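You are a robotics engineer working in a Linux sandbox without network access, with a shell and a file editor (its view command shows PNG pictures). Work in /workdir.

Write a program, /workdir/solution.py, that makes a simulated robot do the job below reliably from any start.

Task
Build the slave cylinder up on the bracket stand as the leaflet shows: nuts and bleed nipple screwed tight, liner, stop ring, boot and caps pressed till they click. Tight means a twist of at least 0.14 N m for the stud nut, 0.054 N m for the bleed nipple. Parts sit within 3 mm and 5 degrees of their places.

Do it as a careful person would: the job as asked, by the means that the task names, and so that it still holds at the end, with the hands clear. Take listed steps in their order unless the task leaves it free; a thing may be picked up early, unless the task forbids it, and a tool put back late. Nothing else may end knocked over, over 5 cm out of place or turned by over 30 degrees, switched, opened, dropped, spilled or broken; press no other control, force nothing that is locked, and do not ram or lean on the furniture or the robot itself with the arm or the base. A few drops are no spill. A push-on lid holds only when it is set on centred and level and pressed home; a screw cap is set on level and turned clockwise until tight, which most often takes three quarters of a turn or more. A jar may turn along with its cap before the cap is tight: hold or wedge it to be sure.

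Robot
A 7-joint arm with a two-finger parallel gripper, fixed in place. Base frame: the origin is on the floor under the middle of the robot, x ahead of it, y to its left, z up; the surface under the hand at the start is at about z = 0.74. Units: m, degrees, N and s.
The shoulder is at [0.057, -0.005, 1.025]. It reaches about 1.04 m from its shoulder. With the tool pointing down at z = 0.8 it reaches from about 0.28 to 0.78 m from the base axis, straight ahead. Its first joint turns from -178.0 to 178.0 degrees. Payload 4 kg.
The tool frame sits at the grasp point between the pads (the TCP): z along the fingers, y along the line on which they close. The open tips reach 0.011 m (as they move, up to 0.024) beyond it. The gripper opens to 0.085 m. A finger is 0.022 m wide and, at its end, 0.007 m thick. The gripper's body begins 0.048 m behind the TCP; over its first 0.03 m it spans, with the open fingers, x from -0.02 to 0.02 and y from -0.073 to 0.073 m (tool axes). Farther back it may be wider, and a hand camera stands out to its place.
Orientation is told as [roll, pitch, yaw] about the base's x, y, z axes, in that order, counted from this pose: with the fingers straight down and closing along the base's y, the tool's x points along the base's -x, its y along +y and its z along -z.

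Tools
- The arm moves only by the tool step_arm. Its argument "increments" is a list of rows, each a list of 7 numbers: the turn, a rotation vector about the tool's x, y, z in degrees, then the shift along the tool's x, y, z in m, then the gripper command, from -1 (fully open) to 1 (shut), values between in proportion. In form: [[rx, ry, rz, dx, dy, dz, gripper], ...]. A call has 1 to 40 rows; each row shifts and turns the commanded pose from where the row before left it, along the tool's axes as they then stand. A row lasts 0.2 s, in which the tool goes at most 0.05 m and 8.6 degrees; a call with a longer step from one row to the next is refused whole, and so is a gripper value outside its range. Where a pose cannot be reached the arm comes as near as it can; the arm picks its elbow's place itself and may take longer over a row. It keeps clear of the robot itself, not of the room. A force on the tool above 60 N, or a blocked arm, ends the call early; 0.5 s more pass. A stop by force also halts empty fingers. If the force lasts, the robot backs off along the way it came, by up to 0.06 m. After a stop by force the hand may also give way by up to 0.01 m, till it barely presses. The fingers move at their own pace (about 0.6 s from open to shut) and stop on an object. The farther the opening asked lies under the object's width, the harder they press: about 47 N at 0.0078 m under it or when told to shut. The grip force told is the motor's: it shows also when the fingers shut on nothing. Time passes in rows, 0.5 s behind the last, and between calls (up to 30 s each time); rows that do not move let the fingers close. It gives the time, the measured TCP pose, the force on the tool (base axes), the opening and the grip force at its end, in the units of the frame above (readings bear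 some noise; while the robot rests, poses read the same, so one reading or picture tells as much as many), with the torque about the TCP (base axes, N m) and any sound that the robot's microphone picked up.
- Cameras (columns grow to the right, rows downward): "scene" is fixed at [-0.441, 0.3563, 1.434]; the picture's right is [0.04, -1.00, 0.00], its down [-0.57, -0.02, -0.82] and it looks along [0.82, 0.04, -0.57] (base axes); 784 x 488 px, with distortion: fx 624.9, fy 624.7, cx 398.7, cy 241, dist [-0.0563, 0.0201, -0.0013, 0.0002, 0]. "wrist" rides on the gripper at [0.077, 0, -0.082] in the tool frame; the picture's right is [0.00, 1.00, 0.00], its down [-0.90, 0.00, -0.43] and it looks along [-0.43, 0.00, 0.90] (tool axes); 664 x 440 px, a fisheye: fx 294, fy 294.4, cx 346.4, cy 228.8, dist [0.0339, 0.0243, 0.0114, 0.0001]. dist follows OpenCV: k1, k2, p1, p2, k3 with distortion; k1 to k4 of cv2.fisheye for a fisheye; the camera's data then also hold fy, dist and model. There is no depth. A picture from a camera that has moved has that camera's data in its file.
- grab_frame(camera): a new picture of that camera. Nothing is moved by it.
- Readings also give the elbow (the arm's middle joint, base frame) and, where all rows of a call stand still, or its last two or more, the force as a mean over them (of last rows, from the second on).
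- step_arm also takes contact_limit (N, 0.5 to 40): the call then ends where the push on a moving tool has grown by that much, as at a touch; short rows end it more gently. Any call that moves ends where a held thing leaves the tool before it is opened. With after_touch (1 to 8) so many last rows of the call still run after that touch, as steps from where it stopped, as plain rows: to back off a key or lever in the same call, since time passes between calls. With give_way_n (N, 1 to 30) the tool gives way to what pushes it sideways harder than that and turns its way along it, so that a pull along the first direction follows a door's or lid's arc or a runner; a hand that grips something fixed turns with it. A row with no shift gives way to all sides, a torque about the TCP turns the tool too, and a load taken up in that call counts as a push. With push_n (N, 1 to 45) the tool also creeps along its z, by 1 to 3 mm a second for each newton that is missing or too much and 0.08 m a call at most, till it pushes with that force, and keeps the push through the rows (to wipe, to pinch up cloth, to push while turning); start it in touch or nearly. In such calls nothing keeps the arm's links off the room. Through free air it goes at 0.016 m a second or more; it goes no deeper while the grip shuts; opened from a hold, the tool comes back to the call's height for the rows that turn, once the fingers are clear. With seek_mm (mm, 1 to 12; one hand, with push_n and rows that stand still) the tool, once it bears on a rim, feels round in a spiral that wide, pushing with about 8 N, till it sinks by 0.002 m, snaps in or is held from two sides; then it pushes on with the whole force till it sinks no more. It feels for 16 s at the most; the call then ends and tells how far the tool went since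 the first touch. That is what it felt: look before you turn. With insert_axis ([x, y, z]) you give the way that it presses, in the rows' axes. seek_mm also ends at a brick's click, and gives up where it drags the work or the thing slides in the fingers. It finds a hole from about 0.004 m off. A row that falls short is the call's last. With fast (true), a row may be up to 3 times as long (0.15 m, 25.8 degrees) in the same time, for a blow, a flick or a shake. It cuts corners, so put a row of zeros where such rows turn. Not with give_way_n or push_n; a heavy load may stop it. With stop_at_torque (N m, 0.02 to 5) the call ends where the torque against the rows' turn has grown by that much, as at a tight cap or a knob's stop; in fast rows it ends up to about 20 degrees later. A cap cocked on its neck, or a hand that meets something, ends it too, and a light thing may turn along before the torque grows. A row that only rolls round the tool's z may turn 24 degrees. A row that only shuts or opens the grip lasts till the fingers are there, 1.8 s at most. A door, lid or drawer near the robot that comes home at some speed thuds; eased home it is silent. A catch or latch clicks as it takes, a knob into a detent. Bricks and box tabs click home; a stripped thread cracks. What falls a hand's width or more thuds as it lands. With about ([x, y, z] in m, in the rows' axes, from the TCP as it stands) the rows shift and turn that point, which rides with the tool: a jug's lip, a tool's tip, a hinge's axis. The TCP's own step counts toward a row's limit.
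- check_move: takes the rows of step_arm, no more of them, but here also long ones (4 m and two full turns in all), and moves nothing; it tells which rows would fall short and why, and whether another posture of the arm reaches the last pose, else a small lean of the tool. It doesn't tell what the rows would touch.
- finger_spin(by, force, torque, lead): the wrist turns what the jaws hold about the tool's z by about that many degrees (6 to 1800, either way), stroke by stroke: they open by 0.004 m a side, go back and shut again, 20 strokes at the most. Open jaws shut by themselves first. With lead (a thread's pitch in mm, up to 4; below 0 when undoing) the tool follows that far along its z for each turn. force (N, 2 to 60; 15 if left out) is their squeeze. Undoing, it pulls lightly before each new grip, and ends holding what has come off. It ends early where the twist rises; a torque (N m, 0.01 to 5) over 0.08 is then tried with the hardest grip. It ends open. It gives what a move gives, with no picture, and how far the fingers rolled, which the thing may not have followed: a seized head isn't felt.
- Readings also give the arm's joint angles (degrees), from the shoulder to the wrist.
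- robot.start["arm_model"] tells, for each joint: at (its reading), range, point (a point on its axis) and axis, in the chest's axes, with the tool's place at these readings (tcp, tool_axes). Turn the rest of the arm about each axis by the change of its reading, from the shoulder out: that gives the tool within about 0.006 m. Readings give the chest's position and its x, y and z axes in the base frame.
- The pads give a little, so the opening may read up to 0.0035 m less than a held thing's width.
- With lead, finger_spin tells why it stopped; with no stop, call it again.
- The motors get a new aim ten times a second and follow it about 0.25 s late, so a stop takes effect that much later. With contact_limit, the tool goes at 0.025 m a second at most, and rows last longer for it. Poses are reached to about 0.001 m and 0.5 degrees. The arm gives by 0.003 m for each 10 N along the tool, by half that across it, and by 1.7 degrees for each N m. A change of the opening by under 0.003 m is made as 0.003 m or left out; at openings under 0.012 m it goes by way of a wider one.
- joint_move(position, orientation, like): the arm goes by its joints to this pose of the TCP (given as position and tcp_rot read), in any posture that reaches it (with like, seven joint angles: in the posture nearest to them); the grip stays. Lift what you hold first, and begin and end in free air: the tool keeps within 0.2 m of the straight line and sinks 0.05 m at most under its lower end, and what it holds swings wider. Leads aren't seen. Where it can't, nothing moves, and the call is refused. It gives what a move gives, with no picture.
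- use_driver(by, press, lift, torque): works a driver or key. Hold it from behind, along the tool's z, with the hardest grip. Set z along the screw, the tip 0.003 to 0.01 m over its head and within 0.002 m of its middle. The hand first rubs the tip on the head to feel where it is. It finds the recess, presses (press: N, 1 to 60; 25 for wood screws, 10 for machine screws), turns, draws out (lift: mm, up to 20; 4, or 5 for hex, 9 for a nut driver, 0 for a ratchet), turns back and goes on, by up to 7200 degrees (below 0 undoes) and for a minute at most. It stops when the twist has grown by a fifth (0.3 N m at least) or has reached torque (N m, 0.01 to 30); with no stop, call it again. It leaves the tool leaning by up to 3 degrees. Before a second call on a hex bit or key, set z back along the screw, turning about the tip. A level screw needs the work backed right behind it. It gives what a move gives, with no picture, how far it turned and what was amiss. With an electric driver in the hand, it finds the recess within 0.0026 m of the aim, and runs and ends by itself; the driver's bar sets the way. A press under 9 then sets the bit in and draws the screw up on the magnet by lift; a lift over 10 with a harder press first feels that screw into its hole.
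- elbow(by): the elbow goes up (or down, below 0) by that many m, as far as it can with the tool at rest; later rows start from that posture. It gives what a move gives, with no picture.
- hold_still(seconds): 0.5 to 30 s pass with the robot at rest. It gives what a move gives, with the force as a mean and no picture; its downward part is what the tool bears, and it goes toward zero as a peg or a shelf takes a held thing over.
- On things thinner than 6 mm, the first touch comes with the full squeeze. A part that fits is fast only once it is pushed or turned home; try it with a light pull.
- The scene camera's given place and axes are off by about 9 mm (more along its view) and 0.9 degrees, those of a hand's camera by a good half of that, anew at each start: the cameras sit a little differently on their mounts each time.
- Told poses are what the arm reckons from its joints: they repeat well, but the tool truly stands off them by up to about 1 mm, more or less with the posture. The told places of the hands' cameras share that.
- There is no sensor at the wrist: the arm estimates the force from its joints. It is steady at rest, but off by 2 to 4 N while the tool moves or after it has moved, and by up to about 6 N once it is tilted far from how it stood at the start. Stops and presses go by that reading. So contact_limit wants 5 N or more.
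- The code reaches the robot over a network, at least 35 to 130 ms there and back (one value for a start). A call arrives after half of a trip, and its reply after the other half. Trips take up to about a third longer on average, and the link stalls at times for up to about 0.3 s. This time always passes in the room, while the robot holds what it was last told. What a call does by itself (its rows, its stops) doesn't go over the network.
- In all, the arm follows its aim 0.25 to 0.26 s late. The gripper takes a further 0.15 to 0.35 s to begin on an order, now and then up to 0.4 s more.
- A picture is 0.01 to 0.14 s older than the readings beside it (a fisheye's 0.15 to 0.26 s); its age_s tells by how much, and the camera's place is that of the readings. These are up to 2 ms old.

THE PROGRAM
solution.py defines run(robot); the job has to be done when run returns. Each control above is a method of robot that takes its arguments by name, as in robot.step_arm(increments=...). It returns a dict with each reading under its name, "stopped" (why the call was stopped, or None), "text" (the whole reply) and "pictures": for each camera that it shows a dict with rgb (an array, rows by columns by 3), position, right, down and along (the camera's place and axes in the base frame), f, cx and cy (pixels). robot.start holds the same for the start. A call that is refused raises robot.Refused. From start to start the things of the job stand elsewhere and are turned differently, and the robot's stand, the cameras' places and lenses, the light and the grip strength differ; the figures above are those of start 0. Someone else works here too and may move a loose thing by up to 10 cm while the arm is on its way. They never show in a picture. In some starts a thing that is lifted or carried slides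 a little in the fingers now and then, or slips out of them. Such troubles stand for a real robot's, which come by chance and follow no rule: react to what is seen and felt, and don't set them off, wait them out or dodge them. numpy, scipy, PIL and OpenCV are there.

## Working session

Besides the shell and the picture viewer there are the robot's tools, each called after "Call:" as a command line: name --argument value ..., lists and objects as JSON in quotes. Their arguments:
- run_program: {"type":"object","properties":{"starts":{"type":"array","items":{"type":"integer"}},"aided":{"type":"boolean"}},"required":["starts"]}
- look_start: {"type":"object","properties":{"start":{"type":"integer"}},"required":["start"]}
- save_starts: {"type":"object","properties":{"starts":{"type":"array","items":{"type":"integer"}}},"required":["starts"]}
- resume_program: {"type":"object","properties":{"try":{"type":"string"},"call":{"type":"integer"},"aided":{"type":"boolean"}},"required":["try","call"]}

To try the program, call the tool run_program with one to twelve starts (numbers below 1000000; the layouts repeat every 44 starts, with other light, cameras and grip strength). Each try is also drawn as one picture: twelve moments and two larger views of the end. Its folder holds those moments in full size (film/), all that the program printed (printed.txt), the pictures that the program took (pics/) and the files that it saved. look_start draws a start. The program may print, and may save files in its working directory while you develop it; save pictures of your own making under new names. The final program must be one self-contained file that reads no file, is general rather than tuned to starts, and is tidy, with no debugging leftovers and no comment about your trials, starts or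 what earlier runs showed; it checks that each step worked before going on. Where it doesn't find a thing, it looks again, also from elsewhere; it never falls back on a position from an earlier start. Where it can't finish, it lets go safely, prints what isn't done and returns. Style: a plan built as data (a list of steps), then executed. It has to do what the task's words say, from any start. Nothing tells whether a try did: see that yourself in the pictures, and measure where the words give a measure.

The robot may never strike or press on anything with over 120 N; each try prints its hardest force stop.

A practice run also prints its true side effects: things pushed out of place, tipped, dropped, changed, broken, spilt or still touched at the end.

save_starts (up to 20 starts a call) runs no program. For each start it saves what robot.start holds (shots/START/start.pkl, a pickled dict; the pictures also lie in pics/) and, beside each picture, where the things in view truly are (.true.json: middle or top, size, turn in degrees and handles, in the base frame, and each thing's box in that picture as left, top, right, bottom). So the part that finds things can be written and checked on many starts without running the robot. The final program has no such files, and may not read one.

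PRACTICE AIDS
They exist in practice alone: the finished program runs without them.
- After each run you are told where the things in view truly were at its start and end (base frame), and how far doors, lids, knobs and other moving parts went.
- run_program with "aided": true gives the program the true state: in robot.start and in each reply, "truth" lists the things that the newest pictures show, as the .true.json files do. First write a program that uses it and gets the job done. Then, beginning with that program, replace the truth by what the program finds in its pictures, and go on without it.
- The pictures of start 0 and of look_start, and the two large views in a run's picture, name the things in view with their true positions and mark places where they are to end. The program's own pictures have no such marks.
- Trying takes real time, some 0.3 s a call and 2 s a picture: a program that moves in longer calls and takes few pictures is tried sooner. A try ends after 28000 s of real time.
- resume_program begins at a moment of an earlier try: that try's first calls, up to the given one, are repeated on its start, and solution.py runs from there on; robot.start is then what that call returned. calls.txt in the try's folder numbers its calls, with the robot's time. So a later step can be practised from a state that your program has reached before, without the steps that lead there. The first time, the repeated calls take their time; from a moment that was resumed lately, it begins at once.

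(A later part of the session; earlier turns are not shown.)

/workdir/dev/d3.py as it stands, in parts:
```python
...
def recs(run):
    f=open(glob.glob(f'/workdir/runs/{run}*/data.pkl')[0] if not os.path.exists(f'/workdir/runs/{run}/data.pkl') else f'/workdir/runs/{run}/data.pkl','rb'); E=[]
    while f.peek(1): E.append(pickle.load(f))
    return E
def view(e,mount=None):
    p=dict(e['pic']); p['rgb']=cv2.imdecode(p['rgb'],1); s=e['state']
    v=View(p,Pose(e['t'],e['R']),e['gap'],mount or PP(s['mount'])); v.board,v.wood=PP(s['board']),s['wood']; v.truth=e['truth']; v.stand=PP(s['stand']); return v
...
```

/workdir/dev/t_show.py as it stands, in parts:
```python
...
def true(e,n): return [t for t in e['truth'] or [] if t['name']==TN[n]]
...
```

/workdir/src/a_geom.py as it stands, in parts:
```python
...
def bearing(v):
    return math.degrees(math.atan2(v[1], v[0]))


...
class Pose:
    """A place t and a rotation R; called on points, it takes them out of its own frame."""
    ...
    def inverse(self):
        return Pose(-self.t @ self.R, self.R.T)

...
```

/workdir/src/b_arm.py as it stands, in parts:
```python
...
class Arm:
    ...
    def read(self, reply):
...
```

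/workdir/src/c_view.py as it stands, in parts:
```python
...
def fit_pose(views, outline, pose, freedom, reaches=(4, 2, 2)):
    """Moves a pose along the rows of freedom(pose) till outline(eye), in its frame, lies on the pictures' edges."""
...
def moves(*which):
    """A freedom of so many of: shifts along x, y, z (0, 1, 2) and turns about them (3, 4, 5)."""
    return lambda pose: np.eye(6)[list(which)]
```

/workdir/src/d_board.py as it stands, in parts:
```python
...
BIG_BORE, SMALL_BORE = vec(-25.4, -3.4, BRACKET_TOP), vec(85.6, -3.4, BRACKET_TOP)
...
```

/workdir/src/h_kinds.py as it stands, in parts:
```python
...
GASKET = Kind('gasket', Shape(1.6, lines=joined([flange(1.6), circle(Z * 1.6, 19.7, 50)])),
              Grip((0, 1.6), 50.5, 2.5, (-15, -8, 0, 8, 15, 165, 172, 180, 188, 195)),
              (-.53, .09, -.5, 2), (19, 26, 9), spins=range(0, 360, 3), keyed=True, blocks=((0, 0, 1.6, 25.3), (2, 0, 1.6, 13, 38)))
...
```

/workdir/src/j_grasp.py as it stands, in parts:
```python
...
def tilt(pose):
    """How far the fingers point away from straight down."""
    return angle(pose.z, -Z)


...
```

```bash
cd /workdir; cat dev/d3.py; cat dev/t_show.py; cat src/d_board.py src/e_shape.py
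```

```text
from lib import *
KN={k.name:k for k in PLAINEST_FIRST}
PP=lambda p:p and Pose(*p[:2])
def recs(run):
    f=open(glob.glob(f'/workdir/runs/{run}*/data.pkl')[0] if not os.path.exists(f'/workdir/runs/{run}/data.pkl') else f'/workdir/runs/{run}/data.pkl','rb'); E=[]
    while f.peek(1): E.append(pickle.load(f))
    return E
def view(e,mount=None):
    p=dict(e['pic']); p['rgb']=cv2.imdecode(p['rgb'],1); s=e['state']
    v=View(p,Pose(e['t'],e['R']),e['gap'],mount or PP(s['mount'])); v.board,v.wood=PP(s['board']),s['wood']; v.truth=e['truth']; v.stand=PP(s['stand']); return v
def over(e,k=1):
    v=view(e); im=v.rgb.clip(0,255).astype(np.uint8).copy(); im=cv2.resize(im,None,fx=k,fy=k,interpolation=cv2.INTER_CUBIC); pr=lambda P:(v.project(P)+.5)*k-.5
    if v.stand:
        for o,p in ((stand_edges,v.stand),(board_edges,v.board)): dots(im,pr(p(o(p.local(v.pose.t))[0])),(0,255,0),.7)
    for n,s,seat in e['state']['parts']:
        if s: p=PP(s); P=p(KN[n].shape.outline(p.local(v.pose.t))[0]); dots(im,pr(P[v.sees(P)]),(255,0,255),.6)
    cv2.putText(im,e['name'],(5,15),0,.5,(255,255,0),1); return im
def sheet(ims,cols,path='/workdir/pics/t.png'):
    ims=ims+[ims[0]*0]*(-len(ims)%cols); cv2.imwrite(path,np.vstack([np.hstack(ims[i:i+cols]) for i in range(0,len(ims),cols)])[...,::-1])
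def cell(e):
    s=e['state']; c=Fitter.__new__(Fitter); c.mount,c.board,c.stand,c.wood,c.load=PP(s['mount']),PP(s['board']),PP(s['stand']),s['wood'],None
    c.leaflet=slab(c.board,-560,620,300,500,240)
    c.parts=[Part(st,q and Sighting(PP(q),q[2]),[],seat) for st,(n,q,seat) in zip(PLAN,s['parts'])]
    return c
if __name__=='__main__':
    ims=[]
    for a in sys.argv[1:]:
        r,ks=a.split(':'); E=recs(r); ims+=[over(E[int(k)]) for k in ks.split(',')]
    sheet(ims,min(3 if len(ims)>4 else 2,len(ims)))
from d3 import *
# t_show.py run kind : pictures after the last trouble with the true place of that part, zoomed
TN={'gasket':'flange gasket','liner':'steel liner','barrel':'cylinder barrel','washer':'thick washer','nut':'stud nut','spring':'return spring','cup seal':'cup seal','piston':'cylinder piston','stop ring':'brass stop ring','bleed nipple':'bleed nipple','red cap':'red dust cap','rod':'clutch rod','boot':'rubber boot','blue tip':'blue rod tip'}
def true(e,n): return [t for t in e['truth'] or [] if t['name']==TN[n]]
if __name__=='__main__':
  from z import zoom
  ims=[]
  for a in sys.argv[1:]:
    r,n,k0=a.split(':'); E=recs(r); out=[]
    for k,e in enumerate(E[int(k0):],int(k0)):
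        t=true(e,n)
        if t:
            c=vec(*t[0]['centre'])*1000; v=view(e)
            if v.sees(c): out.append((norm(v.pose.t-c),k,c,t[0]['tilt'],t[0]['yaw']))
    print(a,len(E),[(round(o[0]),o[1]) for o in sorted(out,key=lambda o:o[0])[:10]],view(E[-1]).stand.local(out[-1][2]),out[-1][3:])
    for o in sorted(out,key=lambda o:o[0])[:4]: ims.append(zoom(E[o[1]],n,100,2,o[2],1.2))
  sheet(ims,4)
# ---------------------------------------------------------------- board and stand

BOARD_LEVEL, BOARD_THICKNESS = 752., 12.
BOARD = (-369.8, 429., -225., 94.3)
STAND_BASE, STAND_BASE_TOP, BRACKET_TOP = (-99.1, 158.8, -70.8, 63.9), 10.8, 68.2
BIG_BORE, SMALL_BORE = vec(-25.4, -3.4, BRACKET_TOP), vec(85.6, -3.4, BRACKET_TOP)
STUDS, STUD_TOP = (42., -38.), 90.


def board_edges(eye):
    return joined(slab_edges(*BOARD, 0, 0, eye, 70))


def base_edges(eye):
    return joined(slab_edges(*STAND_BASE, STAND_BASE_TOP, 0, eye, 36))


def stand_edges(eye):
    return joined([base_edges(eye), circle(BIG_BORE, 40.55, 48), circle(BIG_BORE, 50.4, 48),
                   circle(SMALL_BORE, 19.4, 48)])


def grid(box, pixel):
    x, y = np.meshgrid(np.arange(box[0], box[1], pixel), np.arange(box[2], box[3], pixel))
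    return np.dstack([x, y, 0. * x])


def plan_view(view, image, places):
    """An image of the view, read at a grid of places; 0 where they are hidden."""
    pixels = view.project(places)
    shown = view.shows(pixels)
    return (view.sample(pixels, image).T * shown.T).T, shown


def locate_stand(view):
    """The rough pose of the stand from its blue base, and the share of that base which shows blue."""
    red, green, blue = cv2.GaussianBlur(view.rgb, (0, 0), 1).transpose(2, 0, 1) + 4
    is_blue = ((blue > 1.28 * red) & (blue > 1.08 * green)).astype(np.float32)
    x0, x1, y0, y1 = STAND_BASE
    size, best = (round((x1 - x0) / 3), round((y1 - y0) / 3)), (-1, None)
    for yaw in range(0, 180, 3):
        frame = Pose((*view.pose.t[:2], BOARD_LEVEL + STAND_BASE_TOP), turn(Z * yaw))
        seen, _ = plan_view(view, is_blue, frame(grid((-600, 600, -600, 600), 3)))
        inside, around = (cv2.boxFilter(seen, -1, (size[0] + k, size[1] + k), normalize=False) for k in (0, 12))
        score = inside / (size[0] * size[1]) - (around - inside) / (12 * (size[0] + size[1] + 12))
        row, column = np.unravel_index(score.argmax(), score.shape)
        if score.max() > best[0]:
            best = score.max(), Pose(frame((3 * column - 600, 3 * row - 600, -STAND_BASE_TOP)), frame.R)
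    share, middle = best
    if middle.y[:2] @ middle.t[:2] < 0:
        middle = middle * Pose(R=turn(Z * 180))
    return middle * Pose((-(x0 + x1) / 2, -(y0 + y1) / 2, 0)), share


def wood_colour(views, board):
    readings = [plan_view(view, view.tones + view.wood, board(grid(BOARD, 8))) for view in views]
    return np.median(np.vstack([tones[shown] for tones, shown in readings]), 0)


def sought(view, outline, pose, reach):
    """The pose shifted to where the view speaks most for the outline, and fitted there."""
    points, tangents = outline(pose.local(view.pose.t))
    points, tangents = pose(points), tangents @ pose.R.T
    shift = max(grid((-reach, reach + 1, -reach, reach + 1), 2.5).reshape(-1, 3),
                key=lambda shift: view.support(points + shift, tangents)[0][0])
    return fit_pose([view], outline, pose + shift, moves(0, 1, 2, 5), (6, 4, 3))


def calibrate(views, mount, board, stand):
    """Fits the camera's mount together with the poses of board and stand to the edges in all views.

    It begins with the stand alone, sought in each view by itself. With board None, the board is taken to lie under it.
    """
    def varied(step):
        flat = vec(0, 0, step[12], 0, 0, 0)
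        return (mount * Pose(step[:3], turn(step[3:6] / 4)),
                (board or stand).nudged(flat + vec(*step[6:8], 0, 0, 0, step[8] / 4)),
                stand.nudged(flat + vec(*step[9:11], 0, 0, 0, step[11] / 4)))

    for reach in (0, 0, 9, 6, 4, 3, 2, 2):
        matches = []
        for (number, view), (body, outline) in itertools.product(enumerate(views), ((2, stand_edges), (1, board_edges))[:1 + bool(reach)]):
            pose = varied(np.zeros(13))[body] if reach else sought(view, outline, stand, 35)
            points, tangents = outline(pose.local(view.pose.t))
            found, pixels, normals = view.edges(pose(points), tangents @ pose.R.T, reach or 2)
            matches.append((number, body, points[found], pixels, normals))

        def residuals(step):
            poses = varied(step)
            eyes = [view.told * poses[0] + slip for view, slip in zip(views, step[13:].reshape(-1, 3))]
            return np.concatenate([((views[k].project(poses[body](p), eyes[k]) - px) * n).sum(1)
                                   for k, body, p, px, n in matches])

        spread = np.r_[np.full(3, 5.), np.full(3, 2.), np.full(6, 10.), 1, np.full(3 * len(views), .15)]
        mount, fitted, stand = varied(solve(residuals, len(spread), reach / 6 or 2, spread))
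        board = fitted if reach else board
        for view in views:
            view.remount(mount)
    return mount, board, stand
# ---------------------------------------------------------------- shapes of the parts

def polygon(corners, spacing=2.):
    corners = vec(*corners)
    return joined([line(a, b, max(1, round(norm(b - a) / spacing))) for a, b in zip(corners, np.roll(corners, -1, 0))])


def hexagon(width, foot, top):
    """The edges of a hexagonal prism with flats toward y."""
    corners = [heading(a) * width / math.sqrt(3) for a in range(0, 360, 60)]
    return joined([polygon(corners + Z * level) for level in (foot, top)]
                  + [line(c + Z * foot, c + Z * top, round((top - foot) / 2)) for c in corners])


def flange(level):
    """The outline of the two-bolt flange with its holes."""
    rounds = [circle(Z * level, 25.3, 90)[0]] + [circle(vec(x, 0, level), 11.5, 30)[0] for x in STUDS]
    hull = cv2.convexHull(np.vstack(rounds)[:, :2].astype(np.float32))[:, 0]
    return joined([polygon([(x, y, level) for x, y in hull])] + [circle(vec(x, 0, level), 4.6, 14) for x in STUDS])


def helix(radius, heights):
    """A wire that rises by the given heights, a turn to each."""
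    turns = np.arange(0, len(heights) - 1, 1 / 30)
    a = 2 * np.pi * turns
    points = np.c_[radius * np.cos(a), radius * np.sin(a), np.interp(turns, range(len(heights)), heights)]
    return points, unit(np.gradient(points, axis=0))


class Shape:
    """A body whose section (radius, height above its foot) is turned about z, with further edge lines.

    Its frame lies on the axis at half its height. Core is a stretch (radius, from, to) that hides
    what is behind it without showing edges; wire is the radius of the lines, where they are wires.
    """

    def __init__(self, height, section=(), lines=None, core=None, wire=0.):
        self.height, self.wire = height, wire
        middle = vec(0, height / 2)
        self.lines = (lines[0] - Z * height / 2, lines[1]) if lines else (np.zeros((0, 3)),) * 2
        corners = vec(*section).reshape(-1, 2) - middle
        self.radius = max([*corners[:, 0], *norm(self.lines[0][:, :2])]) + wire
        solid = np.zeros((round(height * 4) + 9, round(self.radius * 4) + 9), np.uint8)
        for outline in [corners] * bool(section) + ([vec((0, core[1]), core[:2], core[::2], (0, core[2])) - middle] if core else []):
            cv2.fillPoly(solid, [(4 * (outline + middle + (0, 1))).round().astype(np.int32)], 1)
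        self.solid = cv2.erode(solid, np.ones((3, 3))) > 0
        along = unit(np.roll(corners, -1, 0) - corners)
        normals = along[:, ::-1] * (1, -1)
        rims, sides = [np.zeros((0, 7))], [np.zeros((0, 4))]
        for k, (corner, following) in enumerate(zip(corners, np.roll(corners, -1, 0))):
            if corner[0] > 0:
                count = max(14, round(corner[0] * 3))
                rims.append([(*corner, a, *normals[k - 1], *normals[k]) for a in np.arange(count) * 2 * np.pi / count])
            count = round(abs(following[1] - corner[1]) / 1.8)
            if normals[k, 0] > 0 and count:
                sides.append([(*point, *normals[k]) for point in line(corner, following, count)[0]])
        self.rims, self.sides = np.vstack(rims).T, np.vstack(sides).T
        r, h, a = self.rims[:3]
        self.hull = np.vstack([np.c_[r * np.cos(a), r * np.sin(a), h], self.lines[0] * (1 + wire / self.radius), -Z * height / 2])

    def outline(self, eye):
        """The points and tangents of the edges that show from eye."""
        distance, toward = norm(eye[:2]) + 1e-6, math.atan2(eye[1], eye[0])
        r, h, a, r1, h1, r2, h2 = self.rims
        out, up = distance * np.cos(a - toward) - r, eye[2] - h
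        first, second = r1 * out + h1 * up > 0, r2 * out + h2 * up > 0
        shown = (first != second) | (first & (r1 * r2 + h1 * h2 < .75))
        r, h, a = r[shown], h[shown], a[shown]
        edges = [(np.c_[r * np.cos(a), r * np.sin(a), h], np.c_[-np.sin(a), np.cos(a), 0 * a])]
        r, h, out, up = self.sides
        cosine = (r - up * (eye[2] - h) / out) / distance
        r, h, out, up, cosine = (column[abs(cosine) < 1] for column in (r, h, out, up, cosine))
        for a in (toward + np.arccos(cosine), toward - np.arccos(cosine)):
            edges.append((np.c_[r * np.cos(a), r * np.sin(a), h], np.c_[-up * np.cos(a), -up * np.sin(a), out]))
        points, tangents = self.lines
        aside = self.wire * unit(np.cross(tangents, eye - points))
        edges += [(points + aside, tangents), (points - aside, tangents)][:1 + bool(self.wire)]
        points, tangents = joined(edges)
        shown = ~self.hides(points, eye, np.geomspace(.8, 1.5 * self.radius + self.height / 2, 14))
        return points[shown], tangents[shown]

    def hides(self, points, eye, distances):
        """Which points have the body in their line of sight, at any of these distances from them."""
        way = points[:, None] + unit(eye - points)[:, None] * distances[:, None]
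        rows = np.clip(4 * way[..., 2] + 2 * self.height + 4.5, 0, len(self.solid) - 1).astype(int)
        columns = np.minimum(4 * norm(way[..., :2]) + .5, self.solid.shape[1] - 1).astype(int)
        return self.solid[rows, columns].any(1)
```

```bash
cd /workdir; cat src/c_view.py src/b_arm.py
```

```text
# ---------------------------------------------------------------- pictures

class View:
    """A picture of the hand's fisheye camera; mount corrects the camera's told place."""

    def __init__(self, picture, tool, gap, mount):
        self.rgb = np.asarray(picture['rgb'], np.float32)
        self.focal, self.centre = vec(picture['f'], picture['fy']), vec(picture['cx'], picture['cy']) - .5
        self.bend = np.r_[picture['dist'][::-1], 1]
        u, _, vt = np.linalg.svd(vec(picture['right'], picture['down'], picture['along']).T)
        self.told = Pose(vec(*picture['position']) * 1000, u @ vt)
        self.tool, self.gap = tool, gap
        self.board, self.wood = None, 0
        self.remount(mount)

    def remount(self, mount):
        self.pose = self.told * mount
        hand = np.zeros(self.rgb.shape[:2], np.uint8)
        for block in hand_blocks(self.gap)[:-2]:
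            cv2.fillConvexPoly(hand, cv2.convexHull(self.project(self.tool(block)).round().astype(np.int32)), 1)
        rows, columns = np.indices(hand.shape)
        hand[np.hypot(columns - self.centre[0], rows - self.centre[1]) > 1.15 * self.focal[0]] = 1
        hand[[0, -1]] = hand[:, [0, -1]] = 1
        self.free = cv2.dilate(hand, np.ones((5, 5))) == 0

    def project(self, points, pose=None):
        seen = (pose or self.pose).local(points)
        radius = np.hypot(seen[..., 0], seen[..., 1]) + 1e-9
        off_axis = np.minimum(np.arctan2(radius, seen[..., 2]), 1.7)
        scale = off_axis * np.polyval(self.bend, off_axis ** 2) / radius
        return seen[..., :2] * scale[..., None] * self.focal + self.centre

    def ray(self, pixels):
        flat = (pixels - self.centre) / self.focal
        radius = off_axis = norm(flat)
        for _ in range(10):
            off_axis = radius / np.polyval(self.bend, off_axis ** 2)
        seen = np.concatenate([unit(flat) * np.sin(off_axis)[..., None], np.cos(off_axis)[..., None]], -1)
        return seen @ self.pose.R.T

    def on_level(self, pixels, height):
        ray = self.ray(pixels)
        return self.pose.t + ray * ((height - self.pose.t[2]) / np.minimum(ray[..., 2], -.05))[..., None]

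    def shows(self, pixels):
        index = np.clip(pixels.round(), 0, vec(*self.free.shape[::-1]) - 1).astype(int)
        return self.free[index[..., 1], index[..., 0]]

    def sees(self, points):
        """Which of these places are in the picture and hidden neither by the hand nor by the board."""
        seen = self.shows(self.project(points))
        if self.board:
            local, eye = self.board.local(points), self.board.local(self.pose.t)
            x, y, _ = np.moveaxis(local + (eye - local) * (local[..., 2:] / (local[..., 2:] - eye[2])), -1, 0)
            seen &= (local[..., 2] > -1) | (x < BOARD[0]) | (x > BOARD[1]) | (y < BOARD[2]) | (y > BOARD[3])
        return seen

    @property
    def tones(self):
        """Redness, blueness and brightness as logarithms, counted from the colour of the board."""
        red, green, blue = np.log(cv2.GaussianBlur(self.rgb, (0, 0), .8) + 3).transpose(2, 0, 1)
        return np.dstack([red - green, blue - green, green]) - np.float32(self.wood)

    def evidence(self):
        """For eight directions, how strongly each pixel speaks for or against an edge there, in hundredths."""
        smooth = cv2.GaussianBlur(np.sqrt(self.rgb + 12), (0, 0), .7)
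        gx, gy = cv2.Sobel(smooth, -1, 1, 0), cv2.Sobel(smooth, -1, 0, 1)
        xx, yy, xy = (cv2.GaussianBlur((a * b).sum(2), (0, 0), .6) for a, b in ((gx, gx), (gy, gy), (gx, gy)))
        across, strength = np.arctan2(2 * xy, xx - yy) / 2, np.sqrt(np.hypot(xx - yy, 2 * xy))
        pixels, step = np.dstack(np.indices(xx.shape)[::-1]), np.dstack([np.cos(across), np.sin(across)])
        crest = strength >= np.maximum(self.sample(pixels + step, strength), self.sample(pixels - step, strength))
        value = crest * np.clip(np.log(strength / np.median(strength[self.free]) / 1.4 + 1e-6), 0, 1.7)
        maps = (value * (abs(wrap(np.degrees(across) - 22.5 * k, 180)) < 22) for k in range(8))
        cross = cv2.getStructuringElement(cv2.MORPH_CROSS, (3, 3))
        return np.array([np.maximum(100 * m, 85 * cv2.dilate(m, cross)) - 50 for m in maps], np.int8)

    def support(self, points, tangents, shifts=np.zeros((1, 3))):
        """The summed evidence for these edges after each of the shifts, and the number of edge points in sight.

        Points that crowd in the picture share one vote.
        """
        seen = self.sees(points)
        if not seen.any():
            return np.zeros(len(shifts)), 0
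        points, tangents = points[seen], tangents[seen]
        pixels, middle = self.project(points), points.mean(0)
        along = self.project(points + .1 * tangents) - pixels
        direction = np.round(np.arctan2(along[:, 0], -along[:, 1]) * 8 / np.pi).astype(int) % 8
        moved = (pixels + (self.project(middle + shifts) - self.project(middle))[:, None]).round().astype(int)
        _, height, width = self.evidence.shape
        values = self.evidence.take((direction * height + moved[..., 1]) * width + moved[..., 0], mode='clip')
        spacing = max(1.5, 1.8 * self.focal[0] / norm(middle - self.pose.t))
        votes = 1 / np.maximum(0, 1 - cdist(pixels, pixels) / spacing).sum(1)
        return values @ votes / 100, votes.sum()

    def sample(self, pixels, image=None):
        """The picture's values at a two-dimensional array of pixel places."""
        image = self.rgb if image is None else image
        return cv2.remap(image, pixels.astype(np.float32), None, cv2.INTER_CUBIC, borderMode=cv2.BORDER_REPLICATE)

    def across(self, points, tangents, reach):
        """Colour profiles across model edges, in half pixels out to reach on both sides."""
        pixels = self.project(points)
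        along = unit(self.project(points + .1 * tangents) - pixels)
        normals = along[:, ::-1] * (1, -1)
        line = pixels[:, None] + normals[:, None] * np.arange(-reach, reach + .1, .5)[:, None]
        return pixels, normals, sum(self.sample(line + k * along[:, None]) for k in (-1, 0, 1)) / 3

    def edges(self, points, tangents, reach):
        """Finds the picture's edges near model edge points: which were found, where, and their normals."""
        pixels, normals, profiles = self.across(points, tangents, reach + 1)
        slope = norm(profiles[:, 2:] - profiles[:, :-2])
        offsets = np.arange(-reach - .5, reach + .6, .5)
        best = (slope * np.exp(-.5 * (offsets / reach) ** 2))[:, 1:-1].argmax(1) + 1
        before, peak, after = (slope[np.arange(len(best)), best + k] for k in (-1, 0, 1))
        offset = offsets[best] + .25 * (before - after) / np.minimum(before - 2 * peak + after, -1e-6)
        found = (peak >= before) & (peak >= after) & (peak > 4) & self.sees(points)
        return found, (pixels + normals * offset[:, None])[found], normals[found]


def circle(centre, radius, count=40):
    """Points and tangents of a level circle."""
    a = np.arange(count) * 2 * np.pi / count
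    return centre + radius * np.c_[np.cos(a), np.sin(a), 0 * a], np.c_[-np.sin(a), np.cos(a), 0 * a]


def line(start, end, count):
    share = (np.arange(count)[:, None] + .5) / count
    return start + share * (end - start), np.tile(unit(end - start), (count, 1))


def joined(edges):
    return tuple(np.vstack(column) for column in zip(*edges))


def slab_edges(x0, x1, y0, y1, top, foot, eye, count):
    """The outline of a flat box: the foot of the sides that face the eye, the top of the others."""
    corners = vec((x0, y0, 0), (x1, y0, 0), (x1, y1, 0), (x0, y1, 0))
    facing = (eye[1] < y0, eye[0] > x1, eye[1] > y1, eye[0] < x0)
    return [line(corners[k] + Z * level, corners[(k + 1) % 4] + Z * level, count // (1 + k % 2))
            for k, level in enumerate(np.where(facing, foot, top))]


def solve(residuals, size, scale, spread):
    """One robust Gauss-Newton step; spread is how far each unknown may be expected to move."""
    base = residuals(np.zeros(size))
    slopes = np.array([(residuals(.01 * e) - base) / .01 for e in np.eye(size)]).T
    step = np.zeros(size)
    for _ in range(10):
        weights = 1 / (1 + ((base + slopes @ step) / scale) ** 2)
        step = -np.linalg.solve(slopes.T @ (slopes * weights[:, None]) + np.diag(1 / spread ** 2),
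                                slopes.T @ (weights * base))
    return step


def fit_pose(views, outline, pose, freedom, reaches=(4, 2, 2)):
    """Moves a pose along the rows of freedom(pose) till outline(eye), in its frame, lies on the pictures' edges."""
    for reach in reaches:
        ways, matches = freedom(pose), []
        for view in views:
            points, tangents = outline(pose.local(view.pose.t))
            found, pixels, normals = view.edges(pose(points), tangents @ pose.R.T, reach)
            matches.append((view, points[found], pixels, normals))

        def residuals(step):
            moved = pose.nudged(step @ ways)
            return np.concatenate([((v.project(moved(p)) - px) * n).sum(1) for v, p, px, n in matches])

        pose = pose.nudged(solve(residuals, len(ways), reach / 5, np.full(len(ways), 3.)) @ ways)
    return pose


def match(views, outline, pose):
    """The share of the outline in view that has an edge of the pictures within a pixel."""
    hits = total = 0
    for view in views:
        points, tangents = outline(pose.local(view.pose.t))
        pixels = view.project(pose(points))
        found, edge, _ = view.edges(pose(points), tangents @ pose.R.T, 3)
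        hits += (norm(edge - pixels[found]) < .9).sum()
        total += view.shows(pixels).sum()
    return hits / max(total, 15)


def moves(*which):
    """A freedom of so many of: shifts along x, y, z (0, 1, 2) and turns about them (3, 4, 5)."""
    return lambda pose: np.eye(6)[list(which)]


# ---------------------------------------------------------------- arm and hand

SHOULDER = vec(60, 0, 1024.8)
UPPER_ARM, FOREARM, WRIST_TO_TCP = 420.8, 314.3, 309.5
JOINT_LIMITS = vec(172, 122, 172, 141, 172, 114, 172)
FINGERS_DOWN = np.diag([-1., 1, -1])
WIDE = 85.


def tip_reach(gap):
    """How far the finger tips stand beyond the TCP at this opening."""
    return 57.15 * math.sqrt(1 - (gap / 114.3 - .1028) ** 2) - 33.2


def joint_angles(pose, swivel=0.):
    """The joint angles for a tool pose, the elbow that far from its top place; None out of reach."""
    wrist = pose.t - WRIST_TO_TCP * pose.z - SHOULDER
    span = norm(wrist)
    bend = (span ** 2 - UPPER_ARM ** 2 - FOREARM ** 2) / (2 * UPPER_ARM * FOREARM)
    if not -1 < bend < .95:
        return None
    along = wrist / span
    up = turn(along * swivel) @ unit(Z - along * along[2])
    lift = math.acos((UPPER_ARM ** 2 + span ** 2 - FOREARM ** 2) / (2 * UPPER_ARM * span))
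    upper = along * math.cos(lift) + up * math.sin(lift)
    side = 1 if upper[:2] @ along[:2] > 0 else -1
    q = [bearing(side * upper), side * angle(upper, Z)]
    R = turn(Z * q[0]) @ turn(Y * q[1])
    for link in (wrist - UPPER_ARM * upper, pose.z):
        q += [-bearing(link @ R), angle(link @ R, Z)]
        R = R @ turn(-Z * q[-2]) @ turn(Y * q[-1])
    q = vec(*q, -bearing(-pose.x @ R))
    return q if (abs(q) < JOINT_LIMITS).all() else None


def posture(pose):
    """The joint angles for a pose with the elbow as high as the joints allow, or None."""
    for swivel in (0, 15, -15, 30, -30):
        q = joint_angles(pose, swivel)
        if q is not None:
            return q
    return None


def tool_pose(q):
    """The tool pose at these joint angles."""
    R, t = np.eye(3), SHOULDER
    for roll, bend, length in zip(q[0:6:2] * (1, -1, -1), q[1:6:2], (UPPER_ARM, FOREARM, WRIST_TO_TCP)):
        R = R @ turn(Z * roll) @ turn(Y * bend)
        t = t + length * R[:, 2]
    return Pose(t, R @ turn(Z * (180 - q[6])))


def hand_blocks(gap):
    """The hand at this opening, as convex blocks of 8 corners each, in the tool frame."""
    tip, inner = tip_reach(gap), gap / 2

    def block(front, back):
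        return vec(*[(x, y, z) for z, x0, x1, y0, y1 in (front, back) for x in (x0, x1) for y in (y0, y1)])

    finger = [block((tip, -11, 11, inner, inner + 7), (tip - 38, -11, 11, inner, inner + 7)),
              block((tip - 12, -8, 8, inner + 7, inner + 10), (tip - 38, -8, 8, inner + 7, inner + 14)),
              block((tip - 37, -18, 18, inner + 1, inner + 15), (tip - 52, -19, 19, inner - 4, inner + 32)),
              block((tip - 50, -19, 19, inner - 4, inner + 32), (-72, -20, 20, 8, 66 + inner / 6))]
    return finger + [b * (1, -1, 1) for b in finger] + [
        block((-48, -20, 20, -20, 20), (-78, -20, 20, -40, 40)),
        block((-78, -38, 38, -68, 68), (-140, -42, 42, -45, 45)),
        block((-70, 58, 100, -24, 24), (-125, 30, 115, -24, 24)),
        block((-140, -75, 75, -50, 50), (-360, -55, 55, -55, 55))]


def grip_order(gap):
    return float(np.clip(1 - 2 * gap / WIDE, -1, 1))


class Arm:
    """Moves the robot and keeps its last readings, the pose it was sent to and the opening asked."""

    def __init__(self, robot):
        self.robot, self.clicked = robot, False
        self.read(robot.start)
        self.aim, self.opening = self.pose, self.gap

    def read(self, reply):
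        self.reply = reply
        R = Rotation.from_euler('xyz', reply['tcp_rot'], degrees=True).as_matrix() @ FINGERS_DOWN
        self.pose = Pose(vec(*reply['position']) * 1000, R)
        self.joints = vec(*reply['joint angles'])
        self.force = vec(*reply['ft_force'])
        self.gap, self.squeeze = reply['finger_gap'] * 1000, reply['grasp_force']
        self.stopped = reply['stopped'] or ''
        self.clicked |= any(sound in (reply.get('heard') or '') for sound in ('snap', 'click'))

    def rows(self, start, goal, opening, step=48., degrees=8.4):
        """The rows of a straight move."""
        spin = Rotation.from_matrix(start.R.T @ goal.R).as_rotvec(degrees=True)
        if norm(spin[:2]) < 1e-3 and norm(goal.t - start.t) < 1:
            degrees = 23.9
        count = max(1, math.ceil(max(norm(goal.t - start.t) / step, norm(spin) / degrees)))
        shift = (goal.t - start.t) / count / 1000
        return [[*(spin / count).tolist(), *(shift @ start.R @ turn(spin * k / count)).tolist(), grip_order(opening)]
                for k in range(count)]

    def move(self, *goals, step=48., still=0, **options):
        """Goes through the goals in turn: a pose is a straight move, a number an opening of the jaws."""
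        rows, at = [], self.aim
        for goal in goals:
            if isinstance(goal, Pose):
                rows += self.rows(at, goal, self.opening, step)
                at = goal
            else:
                self.opening = goal
                rows += self.rows(at, at, goal)
        rows += self.rows(at, at, self.opening) * still
        for first in range(0, len(rows), 40):
            self.read(self.robot.step_arm(increments=rows[first:first + 40], **options))
            if self.stopped:
                at = self.pose
                break
        self.aim = at
        return not self.stopped

    def swing(self, goal, joints=None, halvings=2):
        """Goes to a pose by the joints, which also puts the elbow back on top; in halves where the way is refused.
        False if no way is found."""
        joints = posture(goal) if joints is None else joints
        if joints is None or halvings < 0:
            return False
        rpy = roll_pitch_yaw(goal.R @ FINGERS_DOWN)
        try:
            self.read(self.robot.joint_move(position=(goal.t / 1000).tolist(), orientation=rpy, like=joints.tolist()))
        except self.robot.Refused:
            half = (self.joints + joints) / 2
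            return self.swing(tool_pose(half), half, halvings - 1) and self.swing(goal, joints, halvings - 1)
        self.aim = self.pose if self.stopped else goal
        if self.stopped:
            raise Trouble(f'a move was stopped: {self.stopped}')
        return True

    def picture(self):
        return self.robot.grab_frame(camera='wrist')['pictures']['wrist']
```

```bash
cd /workdir/dev; cat > t_g.py <<'E'
from t_show import *
import glob
for r in sorted(glob.glob('/workdir/runs/05[02]_start*')+glob.glob('/workdir/runs/04[5-9]_start*')):
    r=r.split('/')[-1]
    try: E=recs(r)
    except Exception: continue
    for k,e in enumerate(E):
        if e['name']=='set_in gasket' and e['state']['hold']:
            v=view(e); h=e['state']['hold']; hold=Pose(h[1],h[2]); pose=v.tool*hold.inverse()
            t=true(e,'gasket'); st=[x for x in e['truth'] if 'stand' in x['name']]
            f=fit_pose([v],GASKET.shape.outline,pose,moves(0,1,5))
            s=fit_pose([v],stand_edges,v.stand,moves(0,1,5),(6,3,2,2))
            log=open(f'/workdir/runs/{r}/log.txt').read().split('\n')
            i=[j for j,l in enumerate(log) if 'take_bearings gasket' in l][0]
            print(r,k,'exp yaw %.1f fit %.1f true %s'%(bearing(pose.x),bearing(f.x),t and t[0]['yaw']),'| stand %.1f %.1f true %s'%(bearing(v.stand.x),bearing(s.x),st and st[0]['yaw']),'| fit shift',(f.t-pose.t)@pose.R,'stand shift',(s(SMALL_BORE)-v.stand(SMALL_BORE))@pose.R,'tilt %.0f'%tilt(v.tool),' '.join(log[i+1].split()[2:5]))
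            break
E
python t_g.py; python d3.py 052_start46:7,8,9,10
```

```text
045_start0 9 exp yaw -44.8 fit -45.0 true -45.0 | stand -44.9 -45.0 true [] | fit shift [ 0.8   0.33 -0.  ] stand shift [0.04 0.56 0.  ] tilt 10 lower short 0.0
045_start11 9 exp yaw -45.0 fit -44.9 true -45.0 | stand -44.9 -44.8 true [] | fit shift [ 0.29  0.47 -0.  ] stand shift [-0.01  0.1  -0.  ] tilt 20 lower short 0.0
045_start13 9 exp yaw -89.9 fit -90.2 true -90.0 | stand -89.9 -90.0 true -90.0 | fit shift [-0.18 -0.16  0.  ] stand shift [ 0.22  0.27 -0.  ] tilt 0 lower short 0.0
045_start14 9 exp yaw -90.1 fit -90.2 true -90.0 | stand -89.9 -90.0 true -90.0 | fit shift [0.32 0.38 0.  ] stand shift [0.78 0.11 0.  ] tilt 0 lower short 14.3
045_start15 9 exp yaw -45.1 fit -44.9 true -45.0 | stand -44.9 -45.1 true [] | fit shift [ 0.42 -0.05  0.  ] stand shift [0.97 0.41 0.  ] tilt 0 lower short 16.3
045_start2 9 exp yaw -45.1 fit -44.9 true -45.0 | stand -44.9 -44.9 true [] | fit shift [-0.46  0.03  0.  ] stand shift [ 0.11  0.25 -0.  ] tilt 20 lower short 14.0
045_start31 9 exp yaw -44.8 fit -44.9 true -45.0 | stand -45.0 -45.0 true -45.0 | fit shift [ 0.8   0.76 -0.  ] stand shift [-0.24  0.77  0.  ] tilt 10 lower short 0.0
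045_start38 9 exp yaw -90.2 fit -90.0 true -90.0 | stand -89.9 -89.9 true [] | fit shift [-0.04 -0.49 -0.  ] stand shift [-0.31 -0.3  -0.  ] tilt 0 lower short 0.0
045_start5 9 exp yaw -44.7 fit -44.4 true -44.0 | stand -44.9 -44.9 true [] | fit shift [ 0.09 -0.55  0.  ] stand shift [ 0.33 -0.01 -0.  ] tilt 10 lower short 0.0
045_start7 9 exp yaw -45.0 fit -45.0 true -45.0 | stand -44.9 -45.0 true -45.0 | fit shift [ 0.09 -0.37 -0.  ] stand shift [0.26 0.26 0.  ] tilt 0 lower short 0.0
045_start8 9 exp yaw -45.0 fit -45.4 true -45.0 | stand -45.0 -44.9 true [] | fit shift [-0.17 -0.06  0.  ] stand shift [-0.28  0.47  0.  ] tilt 20 lower short 0.0
050_start16 9 exp yaw -44.8 fit -44.9 true -45.0 | stand -44.9 -45.0 true -45.0 | fit shift [ 0.31 -0.52 -0.  ] stand shift [0.36 0.17 0.  ] tilt 0 lower short 0.0
050_start18 9 exp yaw -89.8 fit -90.1 true -90.0 | stand -89.9 -90.0 true [] | fit shift [ 0.1   0.08 -0.  ] stand shift [ 0.17  0.05 -0.  ] tilt 0 lower short 0.0
050_start19 9 exp yaw -45.2 fit -45.0 true -45.0 | stand -44.9 -44.9 true [] | fit shift [0.21 0.   0.  ] stand shift [0.43 0.32 0.  ] tilt 0 lower short 0.0
050_start21 9 exp yaw -45.2 fit -45.1 true -45.0 | stand -44.9 -45.0 true -45.0 | fit shift [-0.13  0.15 -0.  ] stand shift [0.34 0.21 0.  ] tilt 0 lower short 0.0
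050_start23 9 exp yaw -44.8 fit -45.0 true -45.0 | stand -44.9 -45.1 true [] | fit shift [ 0.42 -0.79 -0.  ] stand shift [ 0.66  0.17 -0.  ] tilt 0 lower short 0.0
050_start25 9 exp yaw -44.8 fit -45.1 true -45.0 | stand -45.0 -45.0 true -45.0 | fit shift [-0.24 -0.41 -0.  ] stand shift [ 0.42  0.15 -0.  ] tilt 0 lower short 0.0
050_start29 9 exp yaw -44.9 fit -45.1 true -45.0 | stand -45.0 -44.9 true [] | fit shift [ 0.06  0.77 -0.  ] stand shift [ 0.1  0.6 -0. ] tilt 20 lower short 0.0
050_start30 9 exp yaw -44.8 fit -44.8 true -45.0 | stand -44.8 -44.9 true [] | fit shift [ 0.21 -0.99 -0.  ] stand shift [ 0.65 -0.11 -0.  ] tilt 10 lower short 0.0
050_start34 9 exp yaw -44.8 fit -45.2 true -45.0 | stand -45.0 -45.0 true [] | fit shift [ 0.25  0.37 -0.  ] stand shift [-0.25  0.38  0.  ] tilt 20 lower short 0.0
050_start35 9 exp yaw -44.8 fit -44.6 true -45.0 | stand -44.8 -44.8 true [] | fit shift [ 0.21  0.01 -0.  ] stand shift [ 0.43  0.5  -0.  ] tilt 20 lower short 0.0
050_start41 9 exp yaw -44.9 fit -45.0 true -45.0 | stand -44.9 -45.0 true [] | fit shift [-0.45 -0.34 -0.  ] stand shift [0.53 0.01 0.  ] tilt 0 lower short 0.0
050_start42 9 exp yaw -44.9 fit -45.2 true -45.0 | stand -44.9 -45.0 true [] | fit shift [1.01 0.21 0.  ] stand shift [0.78 0.32 0.  ] tilt 10 lower short 0.0
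052_start44 9 exp yaw -44.9 fit -45.2 true -45.0 | stand -45.0 -45.0 true -45.0 | fit shift [0.5 0.2 0. ] stand shift [ 0.14  0.8  -0.  ] tilt 10 lower short 0.0
052_start46 9 exp yaw -44.7 fit -47.1 true -47.0 | stand -44.9 -44.9 true [] | fit shift [-0.66 -0.42  0.  ] stand shift [ 0.49 -0.42 -0.  ] tilt 20 lower short 13.7
052_start51 9 exp yaw -45.2 fit -45.3 true -45.0 | stand -44.9 -45.1 true -45.0 | fit shift [ 0.69 -0.49 -0.  ] stand shift [0.64 0.21 0.  ] tilt 0 lower short 0.0
052_start56 9 exp yaw -45.0 fit -45.0 true -45.0 | stand -44.8 -44.9 true [] | fit shift [0.06 0.68 0.  ] stand shift [0.14 0.48 0.  ] tilt 0 lower short 0.0
052_start61 10 exp yaw -89.9 fit -89.9 true -90.0 | stand -89.9 -90.1 true [] | fit shift [-0.13 -0.1  -0.  ] stand shift [0.71 0.28 0.  ] tilt 0 lower short 0.0
052_start66 9 exp yaw -44.6 fit -44.4 true -44.0 | stand -44.9 -44.9 true [] | fit shift [ 0.25 -0.03 -0.  ] stand shift [-0.03  0.25  0.  ] tilt 10 lower short 0.0
052_start70 9 exp yaw -90.0 fit -89.9 true -90.0 | stand -90.0 -90.1 true [] | fit shift [ 0.11 -0.48  0.  ] stand shift [ 0.41 -0.15  0.  ] tilt 0 lower short 0.0
052_start75 9 exp yaw -44.9 fit -44.7 true -45.0 | stand -44.9 -44.9 true [] | fit shift [ 0.47 -0.13 -0.  ] stand shift [ 0.55  0.32 -0.  ] tilt 10 lower short 0.0
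052_start76 9 exp yaw -89.9 fit -90.2 true -90.0 | stand -90.0 -90.0 true [] | fit shift [ 0.49  0.   -0.  ] stand shift [-0.07  0.23  0.  ] tilt 10 lower short 0.0
052_start77 9 exp yaw -89.8 fit -92.0 true -90.0 | stand -89.9 -90.0 true [] | fit shift [0.01 0.38 0.  ] stand shift [ 0.94 -0.32  0.  ] tilt 0 lower short 0.0
052_start80 9 exp yaw -44.9 fit -44.7 true -45.0 | stand -44.9 -45.0 true [] | fit shift [-0.04  0.51  0.  ] stand shift [-0.15  0.4   0.  ] tilt 20 lower short 0.0
052_start83 9 exp yaw -44.8 fit -44.6 true -45.0 | stand -44.9 -44.9 true -45.0 | fit shift [ 0.8  -0.93  0.  ] stand shift [0.46 0.08 0.  ] tilt 10 lower short 0.0
```

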